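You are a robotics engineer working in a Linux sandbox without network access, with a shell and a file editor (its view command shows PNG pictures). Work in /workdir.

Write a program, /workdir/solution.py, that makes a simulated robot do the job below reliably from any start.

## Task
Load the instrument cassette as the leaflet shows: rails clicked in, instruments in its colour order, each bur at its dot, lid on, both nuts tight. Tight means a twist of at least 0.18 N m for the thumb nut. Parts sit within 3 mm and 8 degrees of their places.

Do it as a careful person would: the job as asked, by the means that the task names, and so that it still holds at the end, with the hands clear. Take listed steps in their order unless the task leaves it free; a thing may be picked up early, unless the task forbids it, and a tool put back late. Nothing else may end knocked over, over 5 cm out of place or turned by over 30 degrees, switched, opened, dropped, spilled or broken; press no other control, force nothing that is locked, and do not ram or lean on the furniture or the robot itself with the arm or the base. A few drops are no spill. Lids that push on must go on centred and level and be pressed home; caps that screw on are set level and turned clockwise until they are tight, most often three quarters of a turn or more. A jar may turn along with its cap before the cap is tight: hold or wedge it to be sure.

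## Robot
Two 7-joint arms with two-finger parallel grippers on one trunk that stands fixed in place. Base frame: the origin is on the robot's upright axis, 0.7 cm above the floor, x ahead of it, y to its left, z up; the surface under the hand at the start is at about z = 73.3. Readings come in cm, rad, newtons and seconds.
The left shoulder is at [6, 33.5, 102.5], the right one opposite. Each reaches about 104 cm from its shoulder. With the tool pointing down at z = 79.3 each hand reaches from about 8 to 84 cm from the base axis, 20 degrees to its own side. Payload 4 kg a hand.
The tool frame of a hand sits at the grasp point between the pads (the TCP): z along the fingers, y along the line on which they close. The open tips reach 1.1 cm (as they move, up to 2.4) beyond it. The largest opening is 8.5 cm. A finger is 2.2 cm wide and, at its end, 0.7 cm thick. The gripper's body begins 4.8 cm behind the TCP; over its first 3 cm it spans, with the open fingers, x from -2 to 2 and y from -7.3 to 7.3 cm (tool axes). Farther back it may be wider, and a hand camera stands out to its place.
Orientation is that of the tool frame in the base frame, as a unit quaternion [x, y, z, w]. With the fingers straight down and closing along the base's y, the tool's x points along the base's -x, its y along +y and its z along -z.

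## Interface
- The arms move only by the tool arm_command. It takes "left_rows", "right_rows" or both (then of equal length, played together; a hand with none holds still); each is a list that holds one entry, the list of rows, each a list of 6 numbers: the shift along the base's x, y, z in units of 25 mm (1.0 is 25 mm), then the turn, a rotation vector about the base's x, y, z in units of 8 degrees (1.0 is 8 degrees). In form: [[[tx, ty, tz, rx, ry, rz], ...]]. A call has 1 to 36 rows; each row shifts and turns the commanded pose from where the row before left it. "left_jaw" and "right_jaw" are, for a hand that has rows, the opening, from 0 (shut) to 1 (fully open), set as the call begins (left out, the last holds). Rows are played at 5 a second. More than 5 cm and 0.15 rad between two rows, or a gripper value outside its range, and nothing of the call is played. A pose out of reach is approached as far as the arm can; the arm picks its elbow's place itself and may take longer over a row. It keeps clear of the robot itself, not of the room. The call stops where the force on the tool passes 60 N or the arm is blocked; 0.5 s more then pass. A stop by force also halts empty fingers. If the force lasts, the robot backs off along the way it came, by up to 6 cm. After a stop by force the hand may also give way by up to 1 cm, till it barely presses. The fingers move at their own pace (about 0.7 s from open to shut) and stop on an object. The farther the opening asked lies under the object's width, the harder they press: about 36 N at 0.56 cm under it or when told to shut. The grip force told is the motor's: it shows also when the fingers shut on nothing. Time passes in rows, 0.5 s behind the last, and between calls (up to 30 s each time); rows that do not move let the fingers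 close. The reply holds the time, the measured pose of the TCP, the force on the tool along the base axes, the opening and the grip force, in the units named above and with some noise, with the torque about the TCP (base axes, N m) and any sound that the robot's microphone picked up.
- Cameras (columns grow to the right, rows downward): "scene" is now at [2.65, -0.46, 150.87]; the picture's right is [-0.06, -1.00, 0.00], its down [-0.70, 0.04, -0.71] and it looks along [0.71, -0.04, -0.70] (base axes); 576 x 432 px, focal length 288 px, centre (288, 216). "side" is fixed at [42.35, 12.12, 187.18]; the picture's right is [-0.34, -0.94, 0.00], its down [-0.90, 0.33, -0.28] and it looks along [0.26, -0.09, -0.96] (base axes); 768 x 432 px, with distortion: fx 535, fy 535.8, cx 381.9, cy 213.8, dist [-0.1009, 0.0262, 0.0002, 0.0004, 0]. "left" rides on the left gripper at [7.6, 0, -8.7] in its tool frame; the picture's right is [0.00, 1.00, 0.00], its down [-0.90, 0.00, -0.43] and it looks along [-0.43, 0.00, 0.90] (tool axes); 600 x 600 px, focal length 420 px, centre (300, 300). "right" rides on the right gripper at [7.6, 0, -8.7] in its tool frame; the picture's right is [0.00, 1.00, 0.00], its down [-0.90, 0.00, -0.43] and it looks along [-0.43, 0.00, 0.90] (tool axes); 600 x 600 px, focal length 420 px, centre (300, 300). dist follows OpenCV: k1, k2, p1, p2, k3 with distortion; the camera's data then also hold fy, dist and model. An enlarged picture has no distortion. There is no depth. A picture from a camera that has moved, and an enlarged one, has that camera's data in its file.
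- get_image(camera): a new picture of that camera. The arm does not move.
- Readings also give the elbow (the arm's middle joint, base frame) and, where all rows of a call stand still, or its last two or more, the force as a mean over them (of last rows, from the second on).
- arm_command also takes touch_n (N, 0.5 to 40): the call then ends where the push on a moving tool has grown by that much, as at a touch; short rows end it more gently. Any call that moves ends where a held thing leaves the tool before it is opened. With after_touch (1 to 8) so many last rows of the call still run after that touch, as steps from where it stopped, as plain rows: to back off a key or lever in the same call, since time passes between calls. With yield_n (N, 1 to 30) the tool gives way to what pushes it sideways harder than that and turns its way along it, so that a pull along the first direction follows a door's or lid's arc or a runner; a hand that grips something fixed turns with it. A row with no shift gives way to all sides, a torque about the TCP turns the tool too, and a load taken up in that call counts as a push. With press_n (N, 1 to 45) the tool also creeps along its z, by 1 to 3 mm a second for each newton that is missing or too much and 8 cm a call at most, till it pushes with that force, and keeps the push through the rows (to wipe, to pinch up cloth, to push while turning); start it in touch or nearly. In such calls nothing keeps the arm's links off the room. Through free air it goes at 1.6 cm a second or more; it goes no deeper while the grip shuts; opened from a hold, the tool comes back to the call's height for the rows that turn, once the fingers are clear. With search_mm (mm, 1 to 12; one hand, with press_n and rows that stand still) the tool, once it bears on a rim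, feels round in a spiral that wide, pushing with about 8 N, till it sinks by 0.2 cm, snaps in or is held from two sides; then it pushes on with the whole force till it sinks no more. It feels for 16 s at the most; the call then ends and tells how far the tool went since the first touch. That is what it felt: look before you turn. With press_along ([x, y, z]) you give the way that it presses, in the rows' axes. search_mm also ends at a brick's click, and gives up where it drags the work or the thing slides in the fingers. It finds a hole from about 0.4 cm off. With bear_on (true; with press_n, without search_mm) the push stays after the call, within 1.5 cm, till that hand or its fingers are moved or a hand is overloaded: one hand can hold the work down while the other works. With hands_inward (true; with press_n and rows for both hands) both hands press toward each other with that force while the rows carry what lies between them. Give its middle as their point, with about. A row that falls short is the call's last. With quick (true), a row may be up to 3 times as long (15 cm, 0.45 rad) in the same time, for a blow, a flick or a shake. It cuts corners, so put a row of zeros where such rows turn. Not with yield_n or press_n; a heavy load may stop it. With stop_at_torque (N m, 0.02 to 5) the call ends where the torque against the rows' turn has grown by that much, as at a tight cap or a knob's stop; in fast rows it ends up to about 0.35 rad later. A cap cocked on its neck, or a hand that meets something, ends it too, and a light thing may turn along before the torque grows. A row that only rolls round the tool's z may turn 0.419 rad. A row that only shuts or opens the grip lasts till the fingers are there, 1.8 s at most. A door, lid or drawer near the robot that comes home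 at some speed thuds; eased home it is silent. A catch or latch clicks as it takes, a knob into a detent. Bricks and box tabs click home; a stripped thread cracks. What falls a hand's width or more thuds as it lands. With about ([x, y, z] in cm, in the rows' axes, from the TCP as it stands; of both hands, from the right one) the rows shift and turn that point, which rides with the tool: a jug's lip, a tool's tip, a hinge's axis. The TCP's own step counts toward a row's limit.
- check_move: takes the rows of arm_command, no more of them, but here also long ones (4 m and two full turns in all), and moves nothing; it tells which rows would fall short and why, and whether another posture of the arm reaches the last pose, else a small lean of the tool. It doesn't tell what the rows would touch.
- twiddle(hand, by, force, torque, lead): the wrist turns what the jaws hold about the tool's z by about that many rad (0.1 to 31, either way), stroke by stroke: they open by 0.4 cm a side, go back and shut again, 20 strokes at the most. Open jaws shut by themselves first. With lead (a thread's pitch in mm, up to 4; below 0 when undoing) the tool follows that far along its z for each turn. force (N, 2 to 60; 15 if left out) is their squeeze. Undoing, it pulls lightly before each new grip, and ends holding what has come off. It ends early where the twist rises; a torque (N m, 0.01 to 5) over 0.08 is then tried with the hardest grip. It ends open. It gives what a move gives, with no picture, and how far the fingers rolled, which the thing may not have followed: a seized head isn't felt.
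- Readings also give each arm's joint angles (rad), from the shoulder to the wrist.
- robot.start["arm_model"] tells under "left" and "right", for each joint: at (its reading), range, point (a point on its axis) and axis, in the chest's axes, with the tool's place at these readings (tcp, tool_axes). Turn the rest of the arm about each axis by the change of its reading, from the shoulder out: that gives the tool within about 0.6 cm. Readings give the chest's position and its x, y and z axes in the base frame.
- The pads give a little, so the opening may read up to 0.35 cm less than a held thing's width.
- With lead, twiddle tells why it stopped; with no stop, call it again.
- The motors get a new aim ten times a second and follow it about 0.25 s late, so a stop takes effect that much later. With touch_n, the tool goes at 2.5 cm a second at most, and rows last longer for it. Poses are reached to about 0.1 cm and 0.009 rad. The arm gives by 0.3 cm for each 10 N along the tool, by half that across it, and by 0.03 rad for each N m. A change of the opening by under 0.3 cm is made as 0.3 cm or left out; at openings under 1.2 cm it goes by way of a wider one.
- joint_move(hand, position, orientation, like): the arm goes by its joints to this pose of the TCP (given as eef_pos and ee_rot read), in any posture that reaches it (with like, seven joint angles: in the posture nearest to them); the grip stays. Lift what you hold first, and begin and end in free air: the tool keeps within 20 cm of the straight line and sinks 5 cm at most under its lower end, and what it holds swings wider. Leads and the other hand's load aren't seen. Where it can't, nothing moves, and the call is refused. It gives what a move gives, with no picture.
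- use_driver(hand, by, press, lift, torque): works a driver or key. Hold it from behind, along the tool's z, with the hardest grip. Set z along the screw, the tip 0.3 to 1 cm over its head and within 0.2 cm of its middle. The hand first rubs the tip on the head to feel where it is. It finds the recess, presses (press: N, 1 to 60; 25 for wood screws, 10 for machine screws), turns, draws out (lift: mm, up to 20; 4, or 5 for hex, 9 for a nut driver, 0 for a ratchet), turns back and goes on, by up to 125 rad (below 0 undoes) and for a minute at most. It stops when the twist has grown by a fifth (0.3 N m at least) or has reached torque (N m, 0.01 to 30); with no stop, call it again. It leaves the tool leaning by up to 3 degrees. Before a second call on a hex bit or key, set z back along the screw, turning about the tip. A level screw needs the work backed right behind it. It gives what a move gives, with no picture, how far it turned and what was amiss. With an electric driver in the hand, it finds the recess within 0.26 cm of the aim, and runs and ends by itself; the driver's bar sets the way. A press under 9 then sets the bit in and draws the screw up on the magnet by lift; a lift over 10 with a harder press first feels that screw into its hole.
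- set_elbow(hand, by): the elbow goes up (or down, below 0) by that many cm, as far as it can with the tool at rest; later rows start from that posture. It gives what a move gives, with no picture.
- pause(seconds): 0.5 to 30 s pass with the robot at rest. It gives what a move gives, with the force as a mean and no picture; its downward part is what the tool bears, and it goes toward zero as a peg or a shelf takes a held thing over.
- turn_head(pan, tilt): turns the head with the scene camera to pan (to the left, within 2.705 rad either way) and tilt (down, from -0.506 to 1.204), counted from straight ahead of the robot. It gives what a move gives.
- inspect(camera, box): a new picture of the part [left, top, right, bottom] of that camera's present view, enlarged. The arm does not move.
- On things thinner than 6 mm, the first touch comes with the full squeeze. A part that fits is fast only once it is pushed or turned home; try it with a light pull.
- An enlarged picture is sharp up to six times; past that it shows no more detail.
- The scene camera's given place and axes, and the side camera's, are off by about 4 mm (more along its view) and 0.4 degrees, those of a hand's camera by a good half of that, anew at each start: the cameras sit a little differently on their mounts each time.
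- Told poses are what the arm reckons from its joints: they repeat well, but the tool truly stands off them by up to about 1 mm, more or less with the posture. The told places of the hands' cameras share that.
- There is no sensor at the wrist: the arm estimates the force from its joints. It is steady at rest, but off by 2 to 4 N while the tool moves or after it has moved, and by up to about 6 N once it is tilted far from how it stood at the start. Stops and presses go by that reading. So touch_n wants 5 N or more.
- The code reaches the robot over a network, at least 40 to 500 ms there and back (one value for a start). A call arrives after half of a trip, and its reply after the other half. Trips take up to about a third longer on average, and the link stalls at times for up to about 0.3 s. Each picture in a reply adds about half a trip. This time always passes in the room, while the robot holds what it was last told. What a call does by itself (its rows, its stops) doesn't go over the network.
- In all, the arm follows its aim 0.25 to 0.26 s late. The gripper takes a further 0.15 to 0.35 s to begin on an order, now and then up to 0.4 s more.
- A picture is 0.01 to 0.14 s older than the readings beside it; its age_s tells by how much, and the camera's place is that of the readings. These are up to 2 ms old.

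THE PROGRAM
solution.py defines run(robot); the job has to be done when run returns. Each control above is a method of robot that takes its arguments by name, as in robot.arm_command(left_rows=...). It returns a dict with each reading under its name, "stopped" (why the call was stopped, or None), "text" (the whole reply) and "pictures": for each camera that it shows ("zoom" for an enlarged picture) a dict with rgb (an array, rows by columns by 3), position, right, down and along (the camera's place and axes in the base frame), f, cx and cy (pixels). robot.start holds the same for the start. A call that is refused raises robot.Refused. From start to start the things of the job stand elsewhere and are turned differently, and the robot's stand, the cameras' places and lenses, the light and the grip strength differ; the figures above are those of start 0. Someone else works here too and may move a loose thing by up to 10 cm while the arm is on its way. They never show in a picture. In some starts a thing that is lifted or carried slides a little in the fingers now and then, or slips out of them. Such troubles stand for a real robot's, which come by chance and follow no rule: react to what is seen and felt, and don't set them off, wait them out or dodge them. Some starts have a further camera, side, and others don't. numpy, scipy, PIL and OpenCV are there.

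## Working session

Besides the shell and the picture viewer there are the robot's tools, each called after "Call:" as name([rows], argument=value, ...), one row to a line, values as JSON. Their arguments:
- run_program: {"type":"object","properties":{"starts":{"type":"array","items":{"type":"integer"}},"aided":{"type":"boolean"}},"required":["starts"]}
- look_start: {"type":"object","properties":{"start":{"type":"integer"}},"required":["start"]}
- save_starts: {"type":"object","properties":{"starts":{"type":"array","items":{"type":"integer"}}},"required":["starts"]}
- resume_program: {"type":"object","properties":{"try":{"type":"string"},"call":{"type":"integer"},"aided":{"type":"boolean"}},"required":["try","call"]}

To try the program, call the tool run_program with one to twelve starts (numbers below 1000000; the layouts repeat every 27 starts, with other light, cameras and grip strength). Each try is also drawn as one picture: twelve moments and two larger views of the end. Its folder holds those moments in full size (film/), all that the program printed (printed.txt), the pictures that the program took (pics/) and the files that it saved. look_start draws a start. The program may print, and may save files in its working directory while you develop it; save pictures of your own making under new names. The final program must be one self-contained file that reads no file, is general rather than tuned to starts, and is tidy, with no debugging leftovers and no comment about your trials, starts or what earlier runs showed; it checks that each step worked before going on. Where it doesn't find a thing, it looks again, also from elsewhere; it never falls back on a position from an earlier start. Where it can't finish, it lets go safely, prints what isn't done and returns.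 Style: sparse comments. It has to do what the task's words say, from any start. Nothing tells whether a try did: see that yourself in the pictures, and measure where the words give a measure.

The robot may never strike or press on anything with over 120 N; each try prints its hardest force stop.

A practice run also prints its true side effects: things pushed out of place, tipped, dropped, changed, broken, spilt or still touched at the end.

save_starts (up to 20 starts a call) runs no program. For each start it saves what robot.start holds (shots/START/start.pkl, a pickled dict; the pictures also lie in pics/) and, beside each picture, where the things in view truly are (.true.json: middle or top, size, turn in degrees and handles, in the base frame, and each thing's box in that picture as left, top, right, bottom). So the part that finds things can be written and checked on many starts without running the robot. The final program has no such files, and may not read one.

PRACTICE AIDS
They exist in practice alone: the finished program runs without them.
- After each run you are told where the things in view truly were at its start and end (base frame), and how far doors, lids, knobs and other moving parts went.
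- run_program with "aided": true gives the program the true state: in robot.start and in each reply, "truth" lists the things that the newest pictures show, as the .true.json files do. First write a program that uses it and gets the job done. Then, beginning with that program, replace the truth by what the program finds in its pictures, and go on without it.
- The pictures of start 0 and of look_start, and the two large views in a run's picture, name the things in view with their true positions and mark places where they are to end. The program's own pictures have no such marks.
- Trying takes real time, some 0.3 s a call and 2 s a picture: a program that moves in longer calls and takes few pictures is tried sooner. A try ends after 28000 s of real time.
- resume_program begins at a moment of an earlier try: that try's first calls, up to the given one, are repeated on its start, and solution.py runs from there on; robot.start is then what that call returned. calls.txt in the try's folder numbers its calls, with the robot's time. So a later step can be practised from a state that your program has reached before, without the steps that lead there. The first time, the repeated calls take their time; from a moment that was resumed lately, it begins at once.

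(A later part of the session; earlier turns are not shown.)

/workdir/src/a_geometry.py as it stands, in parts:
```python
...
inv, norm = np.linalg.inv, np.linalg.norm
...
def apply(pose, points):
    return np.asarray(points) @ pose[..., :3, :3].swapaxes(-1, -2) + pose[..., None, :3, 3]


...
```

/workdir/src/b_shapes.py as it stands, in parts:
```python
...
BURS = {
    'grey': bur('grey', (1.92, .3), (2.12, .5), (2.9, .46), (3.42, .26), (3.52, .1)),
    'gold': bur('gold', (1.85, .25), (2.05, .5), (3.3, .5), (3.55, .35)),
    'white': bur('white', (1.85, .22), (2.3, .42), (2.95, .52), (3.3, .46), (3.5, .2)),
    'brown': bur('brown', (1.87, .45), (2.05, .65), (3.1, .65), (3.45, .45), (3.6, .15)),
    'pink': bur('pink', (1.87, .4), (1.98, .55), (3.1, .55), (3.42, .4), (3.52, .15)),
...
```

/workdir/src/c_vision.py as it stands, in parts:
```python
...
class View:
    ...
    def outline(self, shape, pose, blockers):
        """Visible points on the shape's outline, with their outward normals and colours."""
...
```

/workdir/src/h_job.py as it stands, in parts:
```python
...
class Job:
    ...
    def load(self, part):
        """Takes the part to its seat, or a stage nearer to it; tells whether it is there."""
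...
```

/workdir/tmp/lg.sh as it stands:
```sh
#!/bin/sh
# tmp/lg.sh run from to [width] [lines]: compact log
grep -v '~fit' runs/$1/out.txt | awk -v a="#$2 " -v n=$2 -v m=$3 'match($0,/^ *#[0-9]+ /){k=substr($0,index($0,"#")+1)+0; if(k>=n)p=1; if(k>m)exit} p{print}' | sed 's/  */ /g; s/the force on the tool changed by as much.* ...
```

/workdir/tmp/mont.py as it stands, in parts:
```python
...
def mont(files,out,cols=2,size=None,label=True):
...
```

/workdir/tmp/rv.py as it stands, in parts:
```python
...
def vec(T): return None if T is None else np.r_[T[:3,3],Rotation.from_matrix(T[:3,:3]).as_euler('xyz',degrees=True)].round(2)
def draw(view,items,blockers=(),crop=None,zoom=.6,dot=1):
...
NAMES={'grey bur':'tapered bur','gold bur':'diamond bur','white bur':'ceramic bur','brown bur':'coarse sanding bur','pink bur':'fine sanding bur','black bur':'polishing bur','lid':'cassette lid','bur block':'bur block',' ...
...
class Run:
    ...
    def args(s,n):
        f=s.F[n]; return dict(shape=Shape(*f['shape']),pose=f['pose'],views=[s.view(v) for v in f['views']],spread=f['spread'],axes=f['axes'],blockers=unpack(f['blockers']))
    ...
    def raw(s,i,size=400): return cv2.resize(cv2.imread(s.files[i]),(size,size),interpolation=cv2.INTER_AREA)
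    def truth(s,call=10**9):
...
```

```bash
cd /workdir && cat > tmp/a2.py <<'E'
import pickle,sys,numpy as np
from scipy.spatial.transform import Rotation
for s in sys.argv[2:]:
    L=pickle.load(open(f'runs/{sys.argv[1]}_start{s}/log.pkl','rb'))
    print('==',s)
    for i,l in enumerate(L):
        if l[1]=='twiddle' and l[4].get('stopped') :
            h=l[2]['hand']; ex=[x for x in l[4]['text'].split('\n') if 'roll' in x]
            seq=[m for m in L[i+1:i+17] if m[1]=='arm_command']
            print(l[0],h[0],ex[0][:28] if ex else '', 'G',seq[-3][4][h+'_grip_force'],'T',' '.join(f"{m[4][h+'_ft_torque'][2]*100:.0f}" for m in seq),'W',' '.join(f"{m[4][h+'_gripper_width']*100:.0f}" for m in seq[7:15]))
E
python3 tmp/a2.py 015 1 3 6 9 13 16 17 19 20; grep -h 'twist at' runs/015_start16/out.txt | head -2 | cut -c1-400; tail -30 runs/015_start16/printed.txt | cut -c1-200
```

```text
== 1
589 l fingers rolled: 2.653 G 38.1 T 12 14 13 10 14 8 19 16 30 29 42 10 43 37 45 5 W 248 248 248 248 248 248 248 248
645 l fingers rolled: 4.241 G 38.0 T 20 15 26 0 1 26 9 12 36 26 56 58 46 62 58 19 W 248 248 248 248 253 253 253 253
== 3
620 l fingers rolled: 3.368 G 35.7 T 3 7 4 3 6 5 7 6 17 3 30 14 28 49 33 5 W 252 252 252 252 252 252 252 252
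676 l fingers rolled: 3.648 G 36.2 T 10 9 6 4 4 11 6 -8 21 16 15 10 29 29 27 1 W 255 252 252 252 249 249 249 249
699 l fingers rolled: 0.192 G 35.9 T 7 12 1 3 7 11 13 11 37 53 47 33 33 46 23 6 W 249 249 252 252 252 255 255 255
== 6
797 l fingers rolled: 2.025 G 43.9 T 5 -4 13 15 20 3 11 21 37 30 37 15 38 27 21 10 W 257 257 257 257 251 251 251 248
874 l fingers rolled: 3.368 G 43.7 T -8 4 7 -1 8 10 0 17 32 16 21 4 31 46 38 14 W 257 257 251 251 251 248 248 248
== 9
606 l fingers rolled: 2.827 G 28.8 T -8 -6 -10 -13 -14 -13 -18 -33 -8 13 23 1 37 43 18 4 W 251 251 251 251 251 251 257 257
687 r fingers rolled: 3.351 G 29.9 T 18 -1 4 9 13 0 6 17 38 41 30 38 4 21 28 6 W 257 257 257 251 251 251 248 248
== 13
778 l fingers rolled: 2.635 G 33.5 T 15 14 16 24 9 6 2 19 22 31 22 23 20 14 4 5 W 256 256 256 256 256 252 252 252
801 l fingers rolled: 0.0 G 33.9 T 8 7 5 -11 -7 -4 -2 -12 32 42 15 28 19 34 34 21 W 256 256 256 256 256 256 252 252
857 l fingers rolled: 3.368 G 33.9 T 7 9 16 22 20 13 10 7 35 40 28 23 27 11 10 9 W 256 256 256 256 252 252 252 248
880 l fingers rolled: 0.0 G 34.0 T 20 2 3 10 10 17 16 28 51 39 32 38 40 32 17 7 W 256 256 256 256 256 256 252 252
== 16
653 l fingers rolled: 2.461 G 39.4 T 9 5 -5 -13 -6 -8 -6 -12 23 10 7 7 12 9 14 -8 W 256 256 256 256 252 252 252 248
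676 l fingers rolled: 0.017 G 38.5 T -6 -18 -19 3 -11 10 6 -7 6 23 7 -7 11 4 -19 -13 W 256 256 256 256 256 252 252 252
699 l fingers rolled: 0.017 G 38.5 T -23 -6 -17 -14 -20 -1 -7 -12 15 -7 -1 9 17 12 9 -3 W 256 256 256 256 256 256 252 252
722 l fingers rolled: 0.035 G 38.9 T -2 -8 -2 -9 -12 -25 -19 -25 22 4 17 5 -11 -1 -1 -15 W 256 256 256 256 256 256 252 252
749 l fingers rolled: 0.017 G 38.7 T -13 -7 -11 -3 -4 2 -5 -23 8 30 16 18 17 2 -3 -18 W 256 256 256 256 256 256 252 252
772 l fingers rolled: 0.035 G 38.2 T -7 -14 -16 -8 -6 -7 -9 18 13 29 27 9 19 -5 0 0 W 256 256 256 256 256 256 252 252
827 l fingers rolled: 2.635 G 39.0 T 1 -8 -2 -6 -7 -28 -19 -43 -3 8 30 2 12 15 16 -9 W 248 248 248 248 248 248 248 248
== 17
783 l fingers rolled: 2.461 G 28.5 T -3 -1 -2 1 2 4 -6 17 5 27 7 24 33 24 18 -9 W 249 249 249 249 249 249 249 253
850 l fingers rolled: 3.351 G 29.0 T 21 12 12 8 2 4 5 -1 11 16 28 29 47 32 48 4 W 253 253 249 249 249 249 249 253
== 19
608 l fingers rolled: 3.648 G 29.4 T 9 12 11 0 -11 -12 -9 -1 4 8 -21 -11 12 18 16 -13 W 256 252 252 252 248 248 248 248
631 l fingers rolled: 0.0 G 29.7 T -3 -9 -2 1 0 1 -9 5 16 17 17 4 4 3 -3 -14 W 256 256 256 256 256 252 252 252
654 l fingers rolled: 0.017 G 30.4 T 8 6 3 6 4 5 6 11 44 24 18 14 22 14 18 -1 W 256 256 256 256 256 256 252 252
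677 l fingers rolled: 0.035 G 30.3 T 3 5 3 4 1 -6 -3 -7 32 38 31 25 19 20 8 0 W 252 256 256 256 256 256 252 252
752 r fingers rolled: 2.88 G 29.7 T 9 9 8 11 8 6 9 14 18 19 13 19 33 35 37 16 W 256 252 252 252 248 248 248 248
775 r fingers rolled: 1.169 G 30.0 T 12 17 14 10 9 6 1 19 34 35 35 21 11 33 24 8 W 252 252 256 256 256 256 256 256
798 r fingers rolled: 0.017 G 29.2 T 16 16 17 16 12 18 19 12 55 51 53 41 43 21 37 18 W 256 256 256 256 256 256 256 252
== 20
683 l fingers rolled: 2.845 G 39.5 T -20 -18 -10 -6 -15 -15 -22 -19 -17 -20 -14 -12 -8 4 7 -12 W 256 256 256 256 256 256 256 256
706 l fingers rolled: 0.192 G 39.0 T -9 -3 -3 -14 -5 -10 -9 -20 18 20 31 31 20 22 47 -15 W 248 248 248 248 248 252 252 252
762 l fingers rolled: 2.653 G 39.6 T -26 -29 -19 -10 -13 -20 -13 -37 6 8 5 -2 -14 -10 -18 -16 W 256 256 256 256 256 252 252 252
785 l fingers rolled: 0.017 G 39.4 T -27 -24 -23 -29 -29 -27 -30 -52 -18 -7 0 9 27 14 0 -23 W 252 252 252 252 256 256 256 256
      #653 1118s l hand=left by=20 lead=1 torque=0.25 force=25 [57.83 19.25 82.22] F [ 0.3 -0.7  1.5] w 3.71 0.1  fingers rolled: 2.461 strokes: 3 stopped: the twist at the wrist rose to the torque asked for
      #676 1156s l hand=left by=20 lead=1 torque=0.25 force=25 [57.85 19.24 82.25] F [1.  1.  1.4] w 3.82 0.0  fingers rolled: 0.017 strokes: 2 stopped: the twist at the wrist rose to the torque asked for
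grey bur: the right arm does not reach there
gold bur: stopped in row 13 (right hand): the held thing left the tool; the commanded pose
brown bur: the right arm was held up
The cassette is loaded and closed.
```

```bash
cd /workdir && f() { tmp/lg.sh 015_start$1 $2 $3 165 60 | grep -v 'offset\|grid\|examine\|post_watcher' ; echo; }; f 13 497 517; f 20 509 515;  f 3 450 455; f 17 460 468
```

```text
 #497 896s r rows=5 [ 71.97 -37.24 87.44] F [1.6 0.7 0.4] w 8.48 0.1
 > best
 < best Plan(right c4.3 w1.0 g<-2.29 0.54 3.82 |180.0 -54.0 -15.0> t<84.73 -34.79 77.83 |163.5 25.6 88.6> to<62.67 0.41 79.86 |180.0 -54.0 37.0>) 1.2s
 > take white bur
 #499 903s r rows=17 jaw=0.41 [ 84.76 -34.79 80.4 ] F [-0.2 0.5 0.8] w 3.52 0.1
 #501 905s r rows=5 jaw=0.24 [ 84.66 -34.59 79.22] F [0. 0.6 0.3] w 2.04 0.0
 #502 907s r rows=7 touch_n=8 [ 84.75 -34.59 77.97] F [-2. 0. 2.9] w 2.04 0.0
 #503 909s r rows=3 jaw=0.00 [ 84.69 -34.54 77.83] F [-0.6 1.6 2.3] w 0.0 27.1
 !! Setback the fingers did not close on the white bur
 #504 911s r rows=3 jaw=0.05 [ 84.67 -34.56 77.71] F [ 0. -0.2 0.1] w 0.4 0.0
 #505 913s r rows=8 [ 84.73 -34.62 85.55] F [ 0. -0.8 0.9] w 0.4 0.0
 #506 916s l rows=11 jaw=1.00 [62.53 10.82 93.49] F [ 1.8 -1.4 0.5] w 8.52 0.1
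 > load white bur
 #508 920s r rows=13 jaw=1.00 [ 80.82 -38.89 86.99] F [2.2 0.7 0.3] w 8.48 0.0
 #510 923s r rows=5 [ 72.77 -38.45 86.99] F [2. 0.2 0.8] w 8.48 0.0
 > best
 < best Plan(right c6.2 w1.0 g<-2.26 0.55 3.19 |180.0 -70.0 -15.0> t<85.65 -35.81 77.72 |165.1 8.5 82.6> to<62.25 1.00 79.09 |180.0 -70.0 22.2>) 1.1s
 #512 929s l rows=10 jaw=1.00 [68.35 18.02 90.68] F [ 3.7 -1.2 0.4] w 8.52 0.0
 > take white bur
 #513 932s r rows=12 jaw=0.41 [ 85.71 -35.86 80.21] F [ 0.5 -0.1 0.4] w 3.52 0.1
 #515 934s r rows=5 jaw=0.24 [ 85.65 -35.68 79.17] F [ 0.2 -0.8 0.2] w 2.0 0.0
 #516 936s r rows=7 touch_n=8 [ 85.64 -35.72 77.62] F [ 0.3 -0.5 1.9] w 2.0 0.0
 #517 938s r rows=3 jaw=0.00 [ 85.63 -35.72 77.6 ] F [ 0.8 -0.4 0.8] w 0.0 27.1
 !! Setback the fingers did not close on the white bur

 #509 913s r rows=6 [72.57 -6.06 86.47] F [ 0.5 -0.7 0.3] w 8.51 0.1
 > best
 < best Plan(right c5.7 w0.3 g<-2.36 -0.00 0.84 |0.0 -82.0 180.0> t<70.72 -13.57 77.95 |180.0 -8.2 137.0> to<42.59 -3.60 77.31 |180.0 -8.0 0.0>) 1.4s
 > take pink bur
 #511 920s r rows=20 jaw=0.41 [ 70.72 -13.62 80.47] F [-0.2 -1.5 -0.9] w 3.53 0.0
 #513 922s r rows=5 jaw=0.15 [ 70.73 -13.6 79.41] F [ 0.4 -0.6 0.7] w 1.21 0.1
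 #514 925s r rows=7 touch_n=8 [ 70.75 -13.5 77.8 ] F [-0.1 -0.3 2.3] w 1.21 0.0
 #515 926s r rows=3 jaw=0.00 [ 70.76 -13.5 77.8 ] F [1. 0.1 1.3] w 1.08 39.9
 !! Setback the fingers did not close on the pink bur

 #450 800s r rows=6 [ 74.99 -28.65 86.5 ] F [-1.8 1.6 -2.6] w 8.53 0.0
 > best
 < best Plan(right c5.7 w0.3 g<-2.36 0.00 0.84 |-0.0 -82.0 180.0> t<69.40 -26.38 78.19 |-180.0 -8.5 -96.9> to<41.98 -13.32 77.66 |180.0 -8.0 45.0>) 1.4s
 > take pink bur
 #452 807s r rows=16 jaw=0.41 [ 69.38 -26.35 80.67] F [-1. 2. -1.4] w 3.57 0.0
 #454 809s r rows=5 jaw=0.15 [ 69.37 -26.36 79.67] F [-1.8 1.6 -2.8] w 1.28 0.0
 #455 812s r rows=7 touch_n=8 [ 69.45 -26.37 78.5 ] F [-2.9 3.8 -0.8] w 1.28 0.1 STOP 7 (right hand): TOUCH
 !! Setback the fingers met something on the way to the pink bur

 #460 707s r rows=6 [ 78.77 -34.55 86.28] F [-0.5 -0.3 -1.3] w 8.51 0.1
 > best
 < best Plan(right c5.9 w0.3 g<-2.47 0.00 0.31 |-0.0 -70.0 180.0> t<78.40 -40.74 77.29 |180.0 -7.1 -33.7> to<44.59 -1.90 76.75 |164.1 -19.3 -84.6>) 1.2s
 > take gold bur
 #462 713s r rows=14 jaw=0.41 [ 78.39 -40.81 79.8 ] F [ 0.4 -0.1 -0.2] w 3.48 0.1
 #464 715s r rows=5 jaw=0.15 [ 78.34 -40.83 78.8 ] F [1. 0.5 0.2] w 1.28 0.1
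 #465 717s r rows=7 touch_n=8 [ 78.37 -40.8 77.55] F [-2.7 0.5 4.3] w 1.23 0.0
 #466 719s r rows=3 jaw=0.00 [ 78.42 -40.74 77.42] F [-0.2 1. 3.1] w 0.0 19.1
 !! Setback the fingers did not close on the gold bur
 #467 720s r rows=3 jaw=0.05 [ 78.4 -40.84 77.4 ] F [-0.1 0.9 2.7] w 0.0 7.9
 #468 721s r rows=7 [ 78.4 -40.78 80.65] F [ 0.1 -0.1 -2. ] w 0.4 0.0 STOP 3 (right hand): the held thing left the tool
 !! Setback STOP 3 (right hand): the held thing left the tool
```

```bash
cd /workdir && cat > tmp/a1.py <<'E'
exec(open('tmp/rv.py').read())
ims=[]
for s,c,n in ((13,500,'white'),(13,514,'white'),(20,512,'pink'),(3,453,'pink'),(17,463,'gold')):
    R=Run(f'015_start{s}')
    k=[i for i,f in enumerate(R.F) if f['call']==c and 'shape' in f][-1]
    two=[i for i,f in enumerate(R.F[:k]) if 'shape' in f and len(f['views'])==2]; last=R.F[two[-1]]['call']
    two=[i for i in two if R.F[i]['call']==last]; b=max(two,key=lambda i:R.F[i]['out'][1])
    sh=BURS[n]; mid=lambda P:apply(P,[sh.middle])[0]
    t=R.truth(c)[NAMES[n+' bur']][0]
    print(s,n,'ex',mid(R.F[b]['out'][0]),R.F[b]['out'][0][:3,2],round(R.F[b]['out'][1],2),'take',mid(R.F[k]['out'][0]),round(R.F[k]['out'][1],2),t['centre'],t['tilt'],t['foot_top_z'],R.truth()['instrument cassette'][0]['foot_top_z'][0])
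    ims.append(np.vstack(R.ims(b,300,.9,False)+R.ims(k,300,.9)))
mont(ims,'tmp/o.png',5)
E
python3 tmp/a1.py
```

```text
13 white ex [ 85.5  -36.37  75.23] [-0.14  0.98  0.16] 0.94 take [ 85.45 -36.2   75.23] 0.85 [85.5, -36.3, 75.1] 83 [74.2, 76.1] 74.8
13 white ex [ 86.16 -36.82  75.22] [0.04 0.98 0.19] 0.94 take [ 86.13 -36.73  75.22] 0.87 [86.2, -36.8, 75.1] 83 [74.3, 75.9] 74.8
20 pink ex [ 70.05 -12.94  75.59] [-0.73  0.68  0.  ] 0.93 take [ 70.05 -12.9   75.57] 0.95 [70.0, -13.0, 75.6] 90 [75.0, 76.2] 74.3
3 pink ex [ 69.29 -27.31  75.84] [-0.12 -0.99  0.01] 0.83 take [ 69.27 -27.28  75.79] 0.93 [69.4, -27.3, 76.2] 90 [75.5, 76.8] 74.8
17 gold ex [ 79.13 -41.23  74.55] [ 0.81 -0.54 -0.22] 0.97 take [ 79.1  -41.29  74.59] 0.93 [79.1, -41.3, 74.6] 102 [73.6, 75.7] 73.8
```

View /workdir/tmp/o.png

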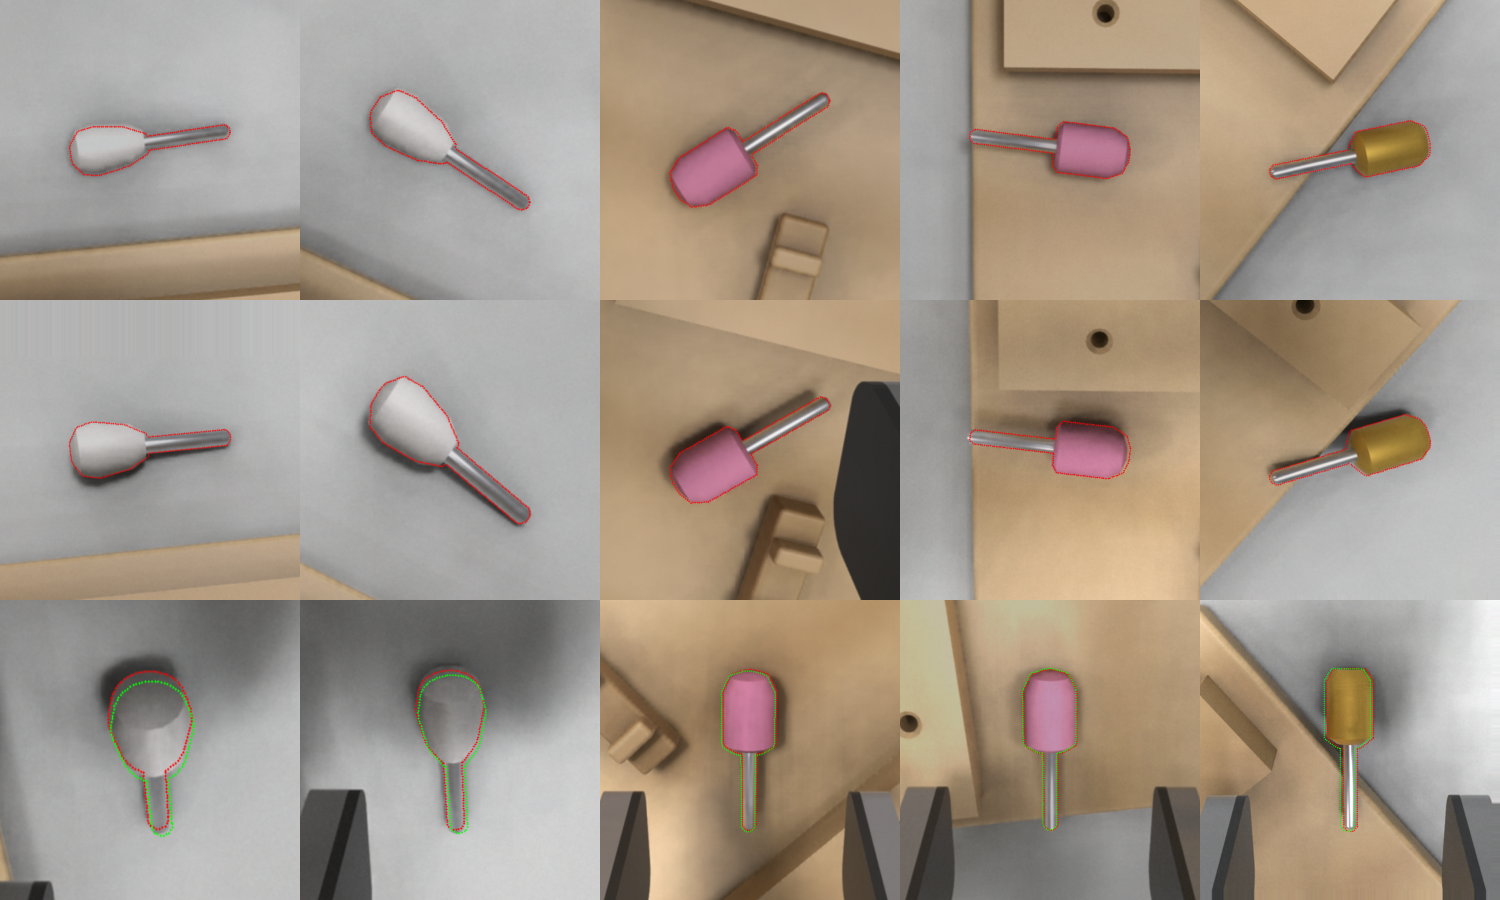

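```bash
cd /workdir && f() { tmp/lg.sh 015_start$1 $2 $3 175 400 | grep -v 'offset\|grid\|examine\|post_watcher\|measure_grip' | sed 's/F \[[^]]* \([-0-9.]*\) *\]/F\1/' | grep "$4" ; echo; }; f 6 388 405 . ; f 6 418 436 'rel\|best\|!!' ; f 6 495 640 'best\|!!\|check\|thud' | grep -v '> '; f 9 378 390 'rel\|best P\|!!';  tmp/lg.sh 015_start9 628 641 150 | grep 'grid\|!!\|rel'
```

```text
 #392 670s l rows=17 [ 38.03 48.03 100.5 ] F1.3 w 1.43 0.1
 #393 674s r rows=16 jaw=1.00 [ 64.27 -16.1 86.34] F0.4 w 8.53 0.1
 #395 676s r rows=6 [ 75.21 -17.38 86.32] F w 8.53 0.0
 > best
 < best Plan(right c3.6 w1.3 g<-2.21 0.00 2.94 |180.0 -62.0 0.0> t<69.45 -15.70 76.69 |-180.0 26.2 -96.5> to<61.23 16.61 77.17 |180.0 -62.0 58.1>) 0.3s
 #397 680s l rows=11 jaw=1.00 [60.86 33.37 90.98] F0.1 w 8.53 0.2
 > take brown bur
 #398 685s r rows=19 jaw=0.41 [ 69.49 -15.77 79.12] F0.2 w 3.53 0.1
 #400 687s r rows=5 jaw=0.27 [ 69.46 -15.64 78.2 ] F w 2.33 0.1
 #401 689s r rows=7 touch_n=8 [ 69.44 -15.59 76.9 ] F5.3 w 2.29 0.1
 #402 691s r rows=3 jaw=0.00 [ 69.5 -15.6 76.77] F4.4 w 1.27 43.3
 #403 693s r rows=6 [ 69.42 -15.65 78.24] F0.6 w 1.27 43.1
 > insert brown bur
 #405 700s r rows=31 [61.12 16.63 78.92] F0.8 w 1.27 43.3 rel 0.05 -0.02 2.21 |-0.1 -0.1 -60.1
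 !! Setback the brown bur has slid in the fingers
 > set_aside right
 > put_down right

 > best
 < best Plan(left c1.9 w1.3 g<-2.01 0.00 3.22 |180.0 -54.0 0.0> t<40.52 7.60 75.60 |180.0 34.9 51.4> to<61.74 16.34 77.42 |180.0 -54.0 73.0>) 0.1s
 #430 749s l rows=21 [61.75 16.26 79.31] F0.3 w 1.27 43.5 rel -0.04 0.04 2.17 |0.0 0.3 -45.1
 #435 752s l rows=4 [61.75 16.48 78.59] F1.7 w 1.27 43.6 rel -0.06 -0.01 1.82 |-0.1 0.1 -45.3
 #436 753s l rows=3 [61.7 16.51 78.26] F w 1.27 43.8 rel 0.01 0.02 1.49 |-0.0 0.0 -45.0

 !! Setback the pink bur is no longer where it was

 < best Plan(right c0.0 w1.3 g<-0.00 0.00 4.40 |180.0 0.0 180.0> t<72.24 -34.17 78.96 |180.0 -0.3 57.4> to<59.53 -5.88 79.37 |-180.0 0.0 -107.5>) 0.2s
 #390 654s r rows=28 [59.52 -5.88 81.03] F1.1 w 1.27 29.1 rel 0.00 0.04 2.17 |-0.0 0.1 -14.8
 !! Setback the brown bur cannot be made out in the fingers

 grid743 V277 <53.77 -4.73 75.43 |-0.2 0.1 -2.6> d<-0.06 0.01 -0.02 |-0.2 0.1 -0.1>
 #641 1171s r rows=18 [ 53.34 -16.75 83.62] F [0.1 1.1 0.3] w 2.57 28.8 rel -0.02 0.00 2.58 |0.1 0.1 59.9
 grid744 V278 <53.83 -4.64 75.43 |-0.1 -0.1 -2.7> d<0.01 0.10 -0.02 |-0.1 -0.1 -0.3>
 grid745 V280 <52.11 -6.26 75.42 |-0.1 -0.2 -92.6> d<-1.65 -1.70 -0.00 |-0.1 -0.2 -89.9>
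 !! Setback the cassette has moved
```

```bash
cd /workdir && cat > tmp/a1.py <<'E'
exec(open('tmp/rv.py').read())
ims=[]
R=Run('015_start6')
for lo,hi in ((406,409),(431,434),(510,520)):
    ks=[i for i,f in enumerate(R.F) if lo<=f['call']<=hi and 'shape' in f]
    if hi==520: ks=ks[-1:]
    for k in ks: print(k,R.F[k]['call'],R.F[k]['shape'][0][0],vec(inv(R.F[k]['pose'])@R.F[k]['out'][0]),round(R.F[k]['out'][1],2))
    ims+=R.ims(ks[-1],300,.9)
R=Run('015_start9')
ks=[i for i,f in enumerate(R.F) if 391<=f['call']<=394 and 'shape' in f]
for k in ks: print(k,R.F[k]['call'],R.F[k]['shape'][0][0],vec(inv(R.F[k]['pose'])@R.F[k]['out'][0]),round(R.F[k]['out'][1],2))
ims+=R.ims(ks[-1],300,.9)+R.ims(ks[0],300)+R.ims(ks[1],300)+[R.raw(280,300)]
mont(ims,'tmp/o.png',5)
E
python3 tmp/a1.py; tmp/lg.sh 015_start6 436 460 175 400 | grep rel | sed 's/ w .*rel/ rel/'; tmp/lg.sh 015_start6 495 640 175 1400 | grep 'best P\|!!\|< check\|thud'
```

```text
522 406 blue [-0.34 -0.03 -0.08 -0.11 -0.03 -0.3 ] 0.89
523 408 blue [ 0.17  0.19  0.07 -0.   -0.02  0.24] 0.87
524 409 brown [-0.05  0.06  0.02 -1.15  4.34 -1.99] 0.6
525 409 brown [-0.26 -0.    0.14 -1.72  6.95  2.34] 0.62
526 409 brown [-0.25 -0.01  0.14 -2.28  6.68 -0.81] 0.62
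548 431 blue [ 0.15 -0.15  0.02 -0.    0.13  0.05] 0.83
549 433 blue [-0.15 -0.07 -0.03  0.03 -0.11 -0.01] 0.99
550 434 brown [-0.3  -0.05  0.11  0.49  6.77 -0.12] 0.69
551 434 brown [-0.29 -0.06  0.19  0.41  5.73  0.73] 0.7
552 434 brown [-0.3  -0.08  0.1  -0.34  6.72 -1.29] 0.69
629 520 pink [-0.    0.   -0.01 -0.11 -0.   -0.  ] 0.01
551 391 blue [-0.03  0.05  0.01  0.   -0.01 -0.08] 1.0
552 393 blue [-0.08 -0.01  0.06  0.    0.01  0.02] 0.95
553 394 brown [ 0.08 -0.1  -0.09 -0.81 -0.05 -0.42] 0.45
554 394 brown [-0.67 -0.15 -0.02 -1.98 15.21  0.74] 0.49
555 394 brown [-0.64 -0.15 -0.04 -1.74 14.65  1.02] 0.5
 #436 753s l rows=3 [61.7 16.51 78.26] F [-0.4 -0.1 1. ] rel 0.01 0.02 1.49 |-0.0 0.0 -45.0
 #437 755s l rows=8 [61.71 16.53 77.97] F [-2.7 -0.4 10.7] rel 0.05 -0.01 1.22 |-0.0 -0.5 -44.9
 #438 758s l rows=11 [61.79 16.49 77.95] F [-1.2 0.1 10.3] rel -0.03 -0.07 1.20 |-0.2 -0.6 -44.9
 #439 763s l rows=20 [61.79 16.39 77.94] F [-1.9 -1.1 9.4] rel -0.13 -0.02 1.19 |-0.2 -0.4 -45.0
 #440 764s l rows=5 [61.7 16.55 78.96] F [-0.6 0.9 -3.3] rel 0.05 -0.00 2.19 |-0.1 -0.1 -45.1
 #445 767s l rows=3 [61.83 16.5 78.56] F [-1.5 1.4 -1.4] rel 0.02 -0.03 1.79 |-0.1 -0.1 -44.9
 #446 768s l rows=3 [61.84 16.52 78.17] F [-1. 1.6 -0.2] rel 0.03 -0.05 1.39 |-0.1 -0.1 -44.9
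 #447 770s l rows=8 [61.83 16.48 77.95] F [-2.4 1.5 7.7] rel 0.01 -0.04 1.19 |-0.2 -0.5 -44.9
 #448 773s l rows=11 [61.95 16.47 77.96] F [-1.7 2.1 7.2] rel -0.05 -0.13 1.19 |-0.1 -0.3 -44.8
 #449 778s l rows=20 [61.91 16.43 77.96] F [-1.2 0.7 6.3] rel -0.09 -0.08 1.19 |-0.2 -0.1 -45.0
 #450 780s l rows=5 [61.82 16.45 79.06] F [-1.1 1. -1.4] rel -0.02 0.02 2.27 |0.1 0.2 -44.8
 #455 782s l rows=3 [61.79 16.5 78.64] F [-0.8 0.3 -0.3] rel 0.01 -0.04 1.84 |-0.1 -0.1 -45.0
 #456 784s l rows=3 [61.76 16.49 78.25] F [-0.7 0. 0.4] rel 0.01 -0.02 1.45 |-0.1 -0.2 -45.1
 #457 786s l rows=8 [61.8 16.48 77.95] F [-1.8 0.2 6.8] rel 0.00 -0.03 1.15 |0.2 -0.3 -44.9
 #458 789s l rows=11 [61.81 16.49 77.95] F [-0.5 -0.7 7.9] rel -0.01 -0.06 1.16 |0.0 -0.3 -45.2
 #459 793s l rows=20 [61.83 16.43 77.95] F [0.3 0.2 7. ] rel -0.07 -0.04 1.15 |0.0 -0.2 -45.1
 #460 795s l rows=5 [61.71 16.56 79.05] F [-0.7 0.8 -1.3] rel 0.10 0.02 2.24 |0.3 0.1 -45.0
 < best Plan(right c4.2 w1.1 g<-2.08 0.00 2.44 |-0.0 -70.0 180.0> t<76.21 -5.62 75.61 |180.0 -8.3 -2.7> to<40.32 6.10 75.69 |180.0 -20.0 -45.0>) 1.1s
 < best Plan(left c1.9 w1.1 g<-2.11 -0.00 3.25 |180.0 -54.0 -0.0> t<40.83 5.57 75.61 |180.0 36.5 -44.8> to<62.78 14.51 77.43 |180.0 -54.0 73.1>) 0.1s
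 !! Setback the pink bur is no longer where it was
 < best Plan(left c1.7 w1.1 g<-2.04 0.00 3.25 |180.0 -54.0 0.0> t<37.50 -2.12 75.59 |180.0 34.4 -62.3> to<62.86 14.51 77.47 |-180.0 -54.0 73.0>) 0.2s
 < best Plan(left c7.2 w3.5 g<-1.88 -0.50 1.77 |-90.0 0.0 -90.0> t<66.53 19.97 75.33 |-179.4 0.0 12.9> to<39.49 16.26 75.49 |-180.0 -0.0 -135.0>) 1.6s
 < best Plan(left c1.7 w1.1 g<-2.04 -0.00 3.25 |180.0 -54.0 0.0> t<40.76 15.53 75.60 |180.0 36.1 -44.8> to<62.87 14.63 77.48 |-180.0 -54.0 73.1>) 0.1s
 < best Plan(left c5.7 w0.3 g<-2.23 0.00 0.55 |180.0 -90.0 0.0> t<65.79 24.64 75.62 |180.0 -2.1 -102.6> to<38.99 17.50 75.85 |180.0 0.0 -45.0>) 1.4s
 < best Plan(left c1.7 w1.1 g<-1.94 0.00 3.55 |180.0 -46.0 0.0> t<41.14 15.39 75.51 |180.0 44.0 -45.4> to<63.38 14.65 77.80 |180.0 -46.0 88.0>) 0.1s
```

View /workdir/tmp/o.png

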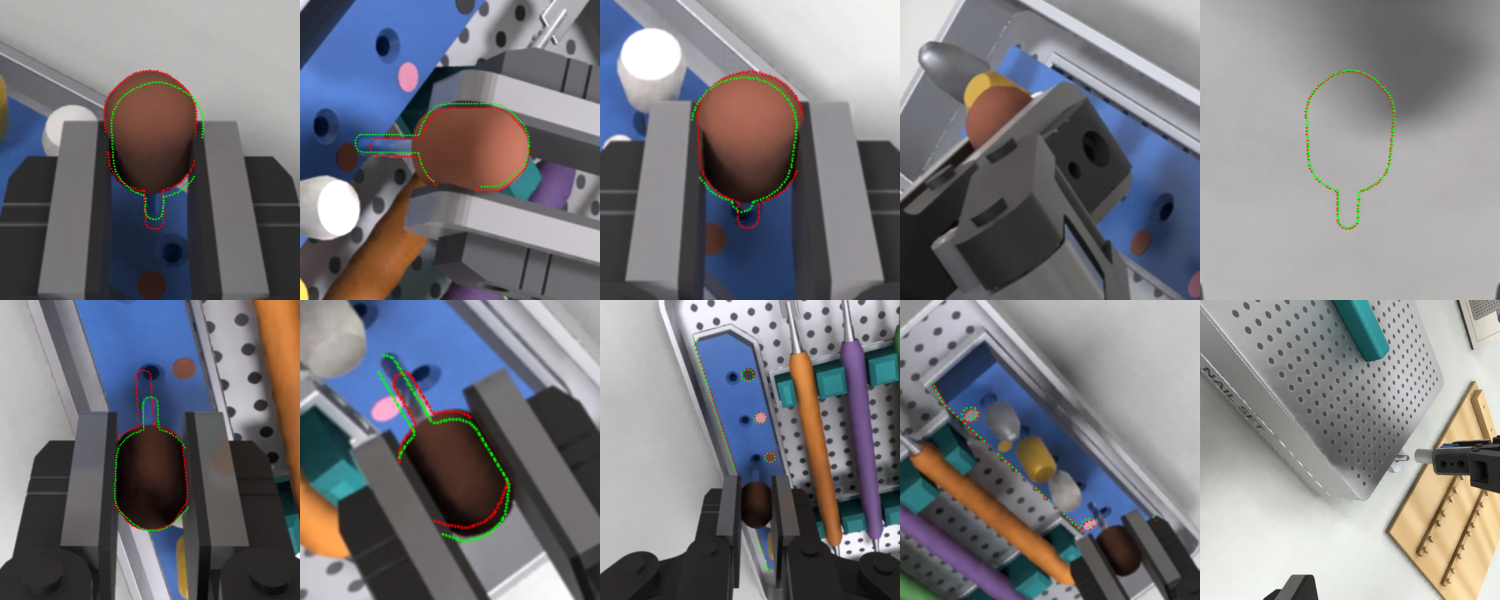

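```bash
cd /workdir && tmp/lg.sh 015_start6 533 615 175 1400 | grep 'rel\|jaw=0.17\|jaw=0.18\|> check' | sed 's/ w .*rel/ rel/'; cat > tmp/a1.py <<'E'
exec(open('tmp/rv.py').read())
ims=[]
R=Run('015_start6')
ks=[i for i,f in enumerate(R.F) if 533<=f['call']<=660 and 'shape' in f and f['shape'][0][0]=='pink' and tuple(f['spread'])[:2] in((.2,.1),(.5,.15))]
for c in sorted({R.F[k]['call'] for k in ks}):
    kk=[k for k in ks if R.F[k]['call']==c]
    for k in kk: print(k,R.F[k]['call'],R.F[k]['shape'][0][0],vec(inv(R.F[k]['pose'])@R.F[k]['out'][0]),round(R.F[k]['out'][1],2))
    ims+=R.ims(max(kk,key=lambda k:R.F[k]['out'][1]),300,.9)
mont(ims,'tmp/o.png',4)
E
python3 tmp/a1.py
```

```text
 #541 961s l rows=26 [62.88 14.48 79.35] F [-1. 0.3 0.2] rel 0.08 0.00 2.15 |0.1 -0.3 -45.0
 #546 964s l rows=5 [62.77 14.68 79.38] F [-0.4 -0.9 0.6] rel -0.00 0.03 1.75 |-0.0 0.2 -44.9
 #547 966s l rows=3 [62.76 14.68 79.01] F [ 0. -0.1 1.1] rel 0.00 0.04 1.38 |-0.0 0.2 -44.9
 #548 968s l rows=7 [62.8 14.66 78.73] F [-1.9 0.8 8.5] rel -0.02 -0.01 1.11 |-0.2 -0.2 -44.9
 #549 971s l rows=11 [62.87 14.69 78.72] F [-2.2 0.4 8.4] rel -0.03 -0.09 1.10 |-0.2 -0.2 -44.9
 #550 975s l rows=20 [62.86 14.67 78.67] F [ 0.7 -0.3 5. ] rel -0.06 -0.07 1.05 |-0.3 -0.1 -45.0
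 #551 977s l rows=5 [62.8 14.76 79.91] F [-0.2 -0.3 -0.3] rel 0.06 -0.03 2.28 |-0.0 0.2 -44.9
 #556 980s l rows=3 [62.83 14.57 79.42] F [-0.4 1. 1. ] rel -0.02 -0.06 1.83 |-0.1 -0.1 -45.0
 #557 981s l rows=3 [62.72 14.57 79.07] F [0.1 1.5 1.5] rel 0.03 0.04 1.48 |-0.1 -0.1 -45.0
 #558 983s l rows=8 [62.77 14.56 78.69] F [-1.2 1.3 8.1] rel 0.02 0.02 1.10 |0.3 -0.1 -44.8
 #559 986s l rows=11 [62.82 14.61 78.64] F [-0.4 1.5 7.2] rel 0.04 -0.06 1.06 |0.1 -0.3 -44.9
 #560 990s l rows=20 [62.88 14.59 78.56] F [-0.1 1.1 6. ] rel -0.01 -0.10 0.97 |0.1 -0.1 -44.9
 #561 992s l rows=4 [62.91 14.72 78.48] F [-0.8 2.4 9.4] rel 0.10 -0.20 0.90 |0.1 -0.3 -44.8
 #562 994s l rows=3 jaw=0.17 [62.87 14.73 78.47] F [-1. 1.2 1.2] w 1.43 0.1
 > check pink bur left
 #578 1019s l rows=6 [66.5 19.83 76.9 ] F [ 1.9 1. -1.3] rel -0.05 -3.23 1.17 |-1.0 89.3 -16.7
 #595 1056s l rows=25 [62.9 14.57 79.36] F [1.1 0.4 1.4] rel 0.03 0.01 2.20 |0.4 0.0 -45.3
 #600 1059s l rows=4 [62.55 14.34 79.93] F [ 1.1 0.5 -0.2] rel -0.01 -0.01 1.73 |0.1 0.1 -45.1
 #601 1060s l rows=3 [62.54 14.35 79.69] F [0.4 0.4 0.9] rel 0.01 -0.00 1.49 |0.3 0.0 -45.2
 #602 1062s l rows=8 [62.54 14.38 78.88] F [-0.3 -0.8 0.8] rel 0.02 -0.06 0.69 |-0.3 -0.3 -45.2
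 #603 1064s l rows=4 [62.59 14.37 78.59] F [-0.4 -0.6 -0.1] rel -0.02 -0.09 0.40 |-0.3 -0.1 -45.2
 #604 1066s l rows=3 jaw=0.17 [62.59 14.37 78.59] F [ 0.2 -0.4 -0.4] w 1.49 0.0
 > check pink bur left
659 545 pink [-0.05 -0.16 -0.09 -0.47  1.71  0.03] 0.53
660 545 pink [  0.84  -0.12   0.38  -0.19 -18.62   1.42] 0.6
661 545 pink [ 0.48 -0.13  0.03 -0.18 -9.3   2.38] 0.63
664 555 pink [ 0.12 -0.04 -0.05 -1.48 -0.26 -0.36] 0.8
665 555 pink [ 0.09 -0.02 -0.08 -1.16  0.72 -0.22] 0.75
666 555 pink [ 0.09 -0.03 -0.4  -0.96  2.47  2.14] 0.78
730 599 pink [ 0.07 -0.12 -0.14 -0.6   0.32 -0.52] 0.66
731 599 pink [ 0.61 -0.01 -0.47  1.97 -7.3   0.4 ] 0.69
732 599 pink [ 0.6   0.07 -0.87  3.97 -3.72  0.92] 0.75
785 646 pink [ 0.03 -0.05 -0.2   0.01  1.1  -1.06] 0.7
786 646 pink [ 0.19  0.09 -0.86  2.9   1.72  2.62] 0.78
787 646 pink [ 0.21  0.18 -0.12  4.46 -2.69 -1.14] 0.75
```

View /workdir/tmp/o.png

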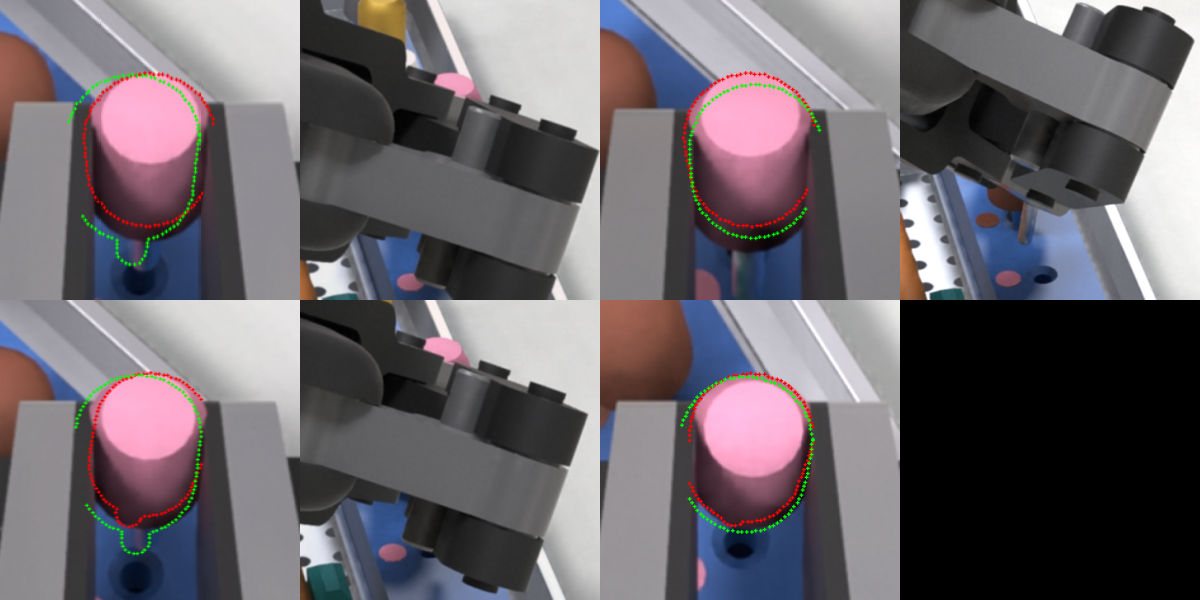

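```bash
cd /workdir && cat > tmp/h1.py <<'E'
exec(open('tmp/rv.py').read())
import re
run=sys.argv[1]
for s in sys.argv[2:]:
    R=Run(f'{run}_start{s}'); out=[]
    ks=[i for i,f in enumerate(R.F) if 'shape' in f and f['shape'][0][0] in BURS and tuple(f['spread'])[:2] in((.2,.1),(.5,.15))]
    for c in sorted({R.F[k]['call'] for k in ks}):
        kk=[k for k in ks if R.F[k]['call']==c]; b=max(kk,key=lambda k:R.F[k]['out'][1]); a=R.args(b); col=R.F[b]['shape'][0][0]
        n=[v.outline(a['shape'],a['pose'],a['blockers'])[2] for v in a['views']]
        rows=[len(next(iter(v for k,v in l[2].items() if k.endswith('rows')))[0]) for l in R.L[c:c+5] if l[1]=='arm_command']
        lean=np.degrees(np.arccos(-a['axes'][2,2]))
        out.append(f"{col[:3]} L{lean:.0f} "+'/'.join(f"{(x!='steel').sum()}+{(x=='steel').sum()}" for x in n)+f" {R.F[kk[0]]['out'][1]:.2f}>{R.F[b]['out'][1]:.2f}"+'S'*sum(r>=11 for r in rows[3:]))
    print(s,' | '.join(out))
E
python3 tmp/h1.py 015 1 3 6 9 13 16 17 19 20
```

```text
1 gre L54 68+20 0.81>0.81 | gol L10 72+23/32+68 0.61>0.61 | whi L46 66+11 0.94>0.94 | bro L10 90+14/44+60 0.54>0.59SS | pin L10 85+19/66+45 0.59>0.60 | bla L10 72+21/60+47 0.90>0.90
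3 gre L54 82+71 0.77>0.77 | gol L46 76+81/77+72 0.80>0.80 | whi L70 78+49/74+77 0.79>0.81 | bro L54 90+10/90+67 0.75>0.78 | pin L54 79+18/104+54 0.74>0.74 | bla L46 72+82/57+46 0.83>0.83
6 gre L46 78+83/46+26 0.75>0.75 | gol L54 94+19 0.63>0.63 | whi L46 62+13 0.89>0.89 | bro L62 97+20/90+49 0.60>0.62 | bro L54 89+10/0+0 0.69>0.70SS | bro L60 96+19/37+0 0.73>0.73SS | bro L59 96+18/31+0 0.72>0.73SS | bro L54 79+78/0+0 0.77>0.77 | pin L54 78+14/0+0 0.53>0.63SS | pin L45 81+0/0+0 0.80>0.80SS | pin L54 81+14/0+0 0.66>0.75 | pin L46 84+0 0.70>0.78 | bla L10 73+25/55+58 0.78>0.82
9 gre L54 64+19/66+60 0.81>0.81 | gol L54 80+17/75+59 0.76>0.78 | whi L70 72+48/69+57 0.69>0.70 | bro L0 88+32/74+48 0.45>0.50 | bro L54 89+8/76+47 0.71>0.71 | pin L46 74+80/72+52 0.78>0.84 | bla L54 71+17/68+56 0.75>0.76
13 gol L54 83+18/80+57 0.69>0.69S | whi L46 65+11/68+62 0.86>0.86 | bro L54 90+10/77+54 0.74>0.74 | pin L54 85+15/74+49 0.78>0.78 | bla L54 72+19/74+60 0.79>0.81
16 gre L54 72+21/65+58 0.78>0.80 | gol L54 79+16/80+56 0.78>0.78 | whi L46 63+12/70+61 0.84>0.86 | bro L0 93+32/80+53 0.56>0.65SS | bro L7 91+42/24+53 0.47>0.50 | bro L46 101+0/14+19 0.83>0.84 | pin L46 62+80/91+65 0.80>0.82 | bla L54 72+16/67+55 0.85>0.85
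17 gol L54 79+19/80+56 0.64>0.64 | whi L46 66+9/58+61 0.92>0.92 | pin L54 82+12/77+52 0.70>0.70 | bla L54 72+15/78+57 0.78>0.79
19 gre L54 69+21/66+59 0.78>0.80 | gol L54 81+18/76+59 0.77>0.77 | whi L46 68+12/63+63 0.83>0.83 | bro L54 92+8/85+57 0.76>0.76 | pin L54 76+14/79+47 0.77>0.86 | bla L54 74+17/75+55 0.78>0.79
20 gre L10 66+27/43+60 0.76>0.76 | gol L54 93+18/70+56 0.78>0.79 | whi L46 70+10/52+65 0.95>0.95 | bro L54 94+9/67+47 0.78>0.78 | pin L46 97+0/79+52 0.68>0.71 | bla L0 81+38/43+45 0.75>0.75
```

```bash
cd /workdir && cat > tmp/h2.py <<'E'
exec(open('tmp/rv.py').read())
ims=[]
for s,col,nth in ((1,'brown',0),(9,'brown',0),(16,'brown',0),(16,'brown',1),(1,'pink',0),(13,'gold',0)):
    R=Run(f'015_start{s}')
    ks=[i for i,f in enumerate(R.F) if 'shape' in f and f['shape'][0][0]==col and tuple(f['spread'])[:2] in((.2,.1),(.5,.15))]
    c=sorted({R.F[k]['call'] for k in ks})[nth]; kk=[k for k in ks if R.F[k]['call']==c]; b=max(kk,key=lambda k:R.F[k]['out'][1]); a=R.args(b)
    col_=[]
    for v in a['views']:
        v.rgb=np.sqrt(v.rgb)*1.2
        col_.append(draw(v,[(a['shape'],R.F[b]['out'][0])],a['blockers'],330,.7,1))
    ims.append(np.hstack(col_))
mont(ims,'tmp/o.png',2)
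E
python3 tmp/h2.py
```

```text
(no output)
```

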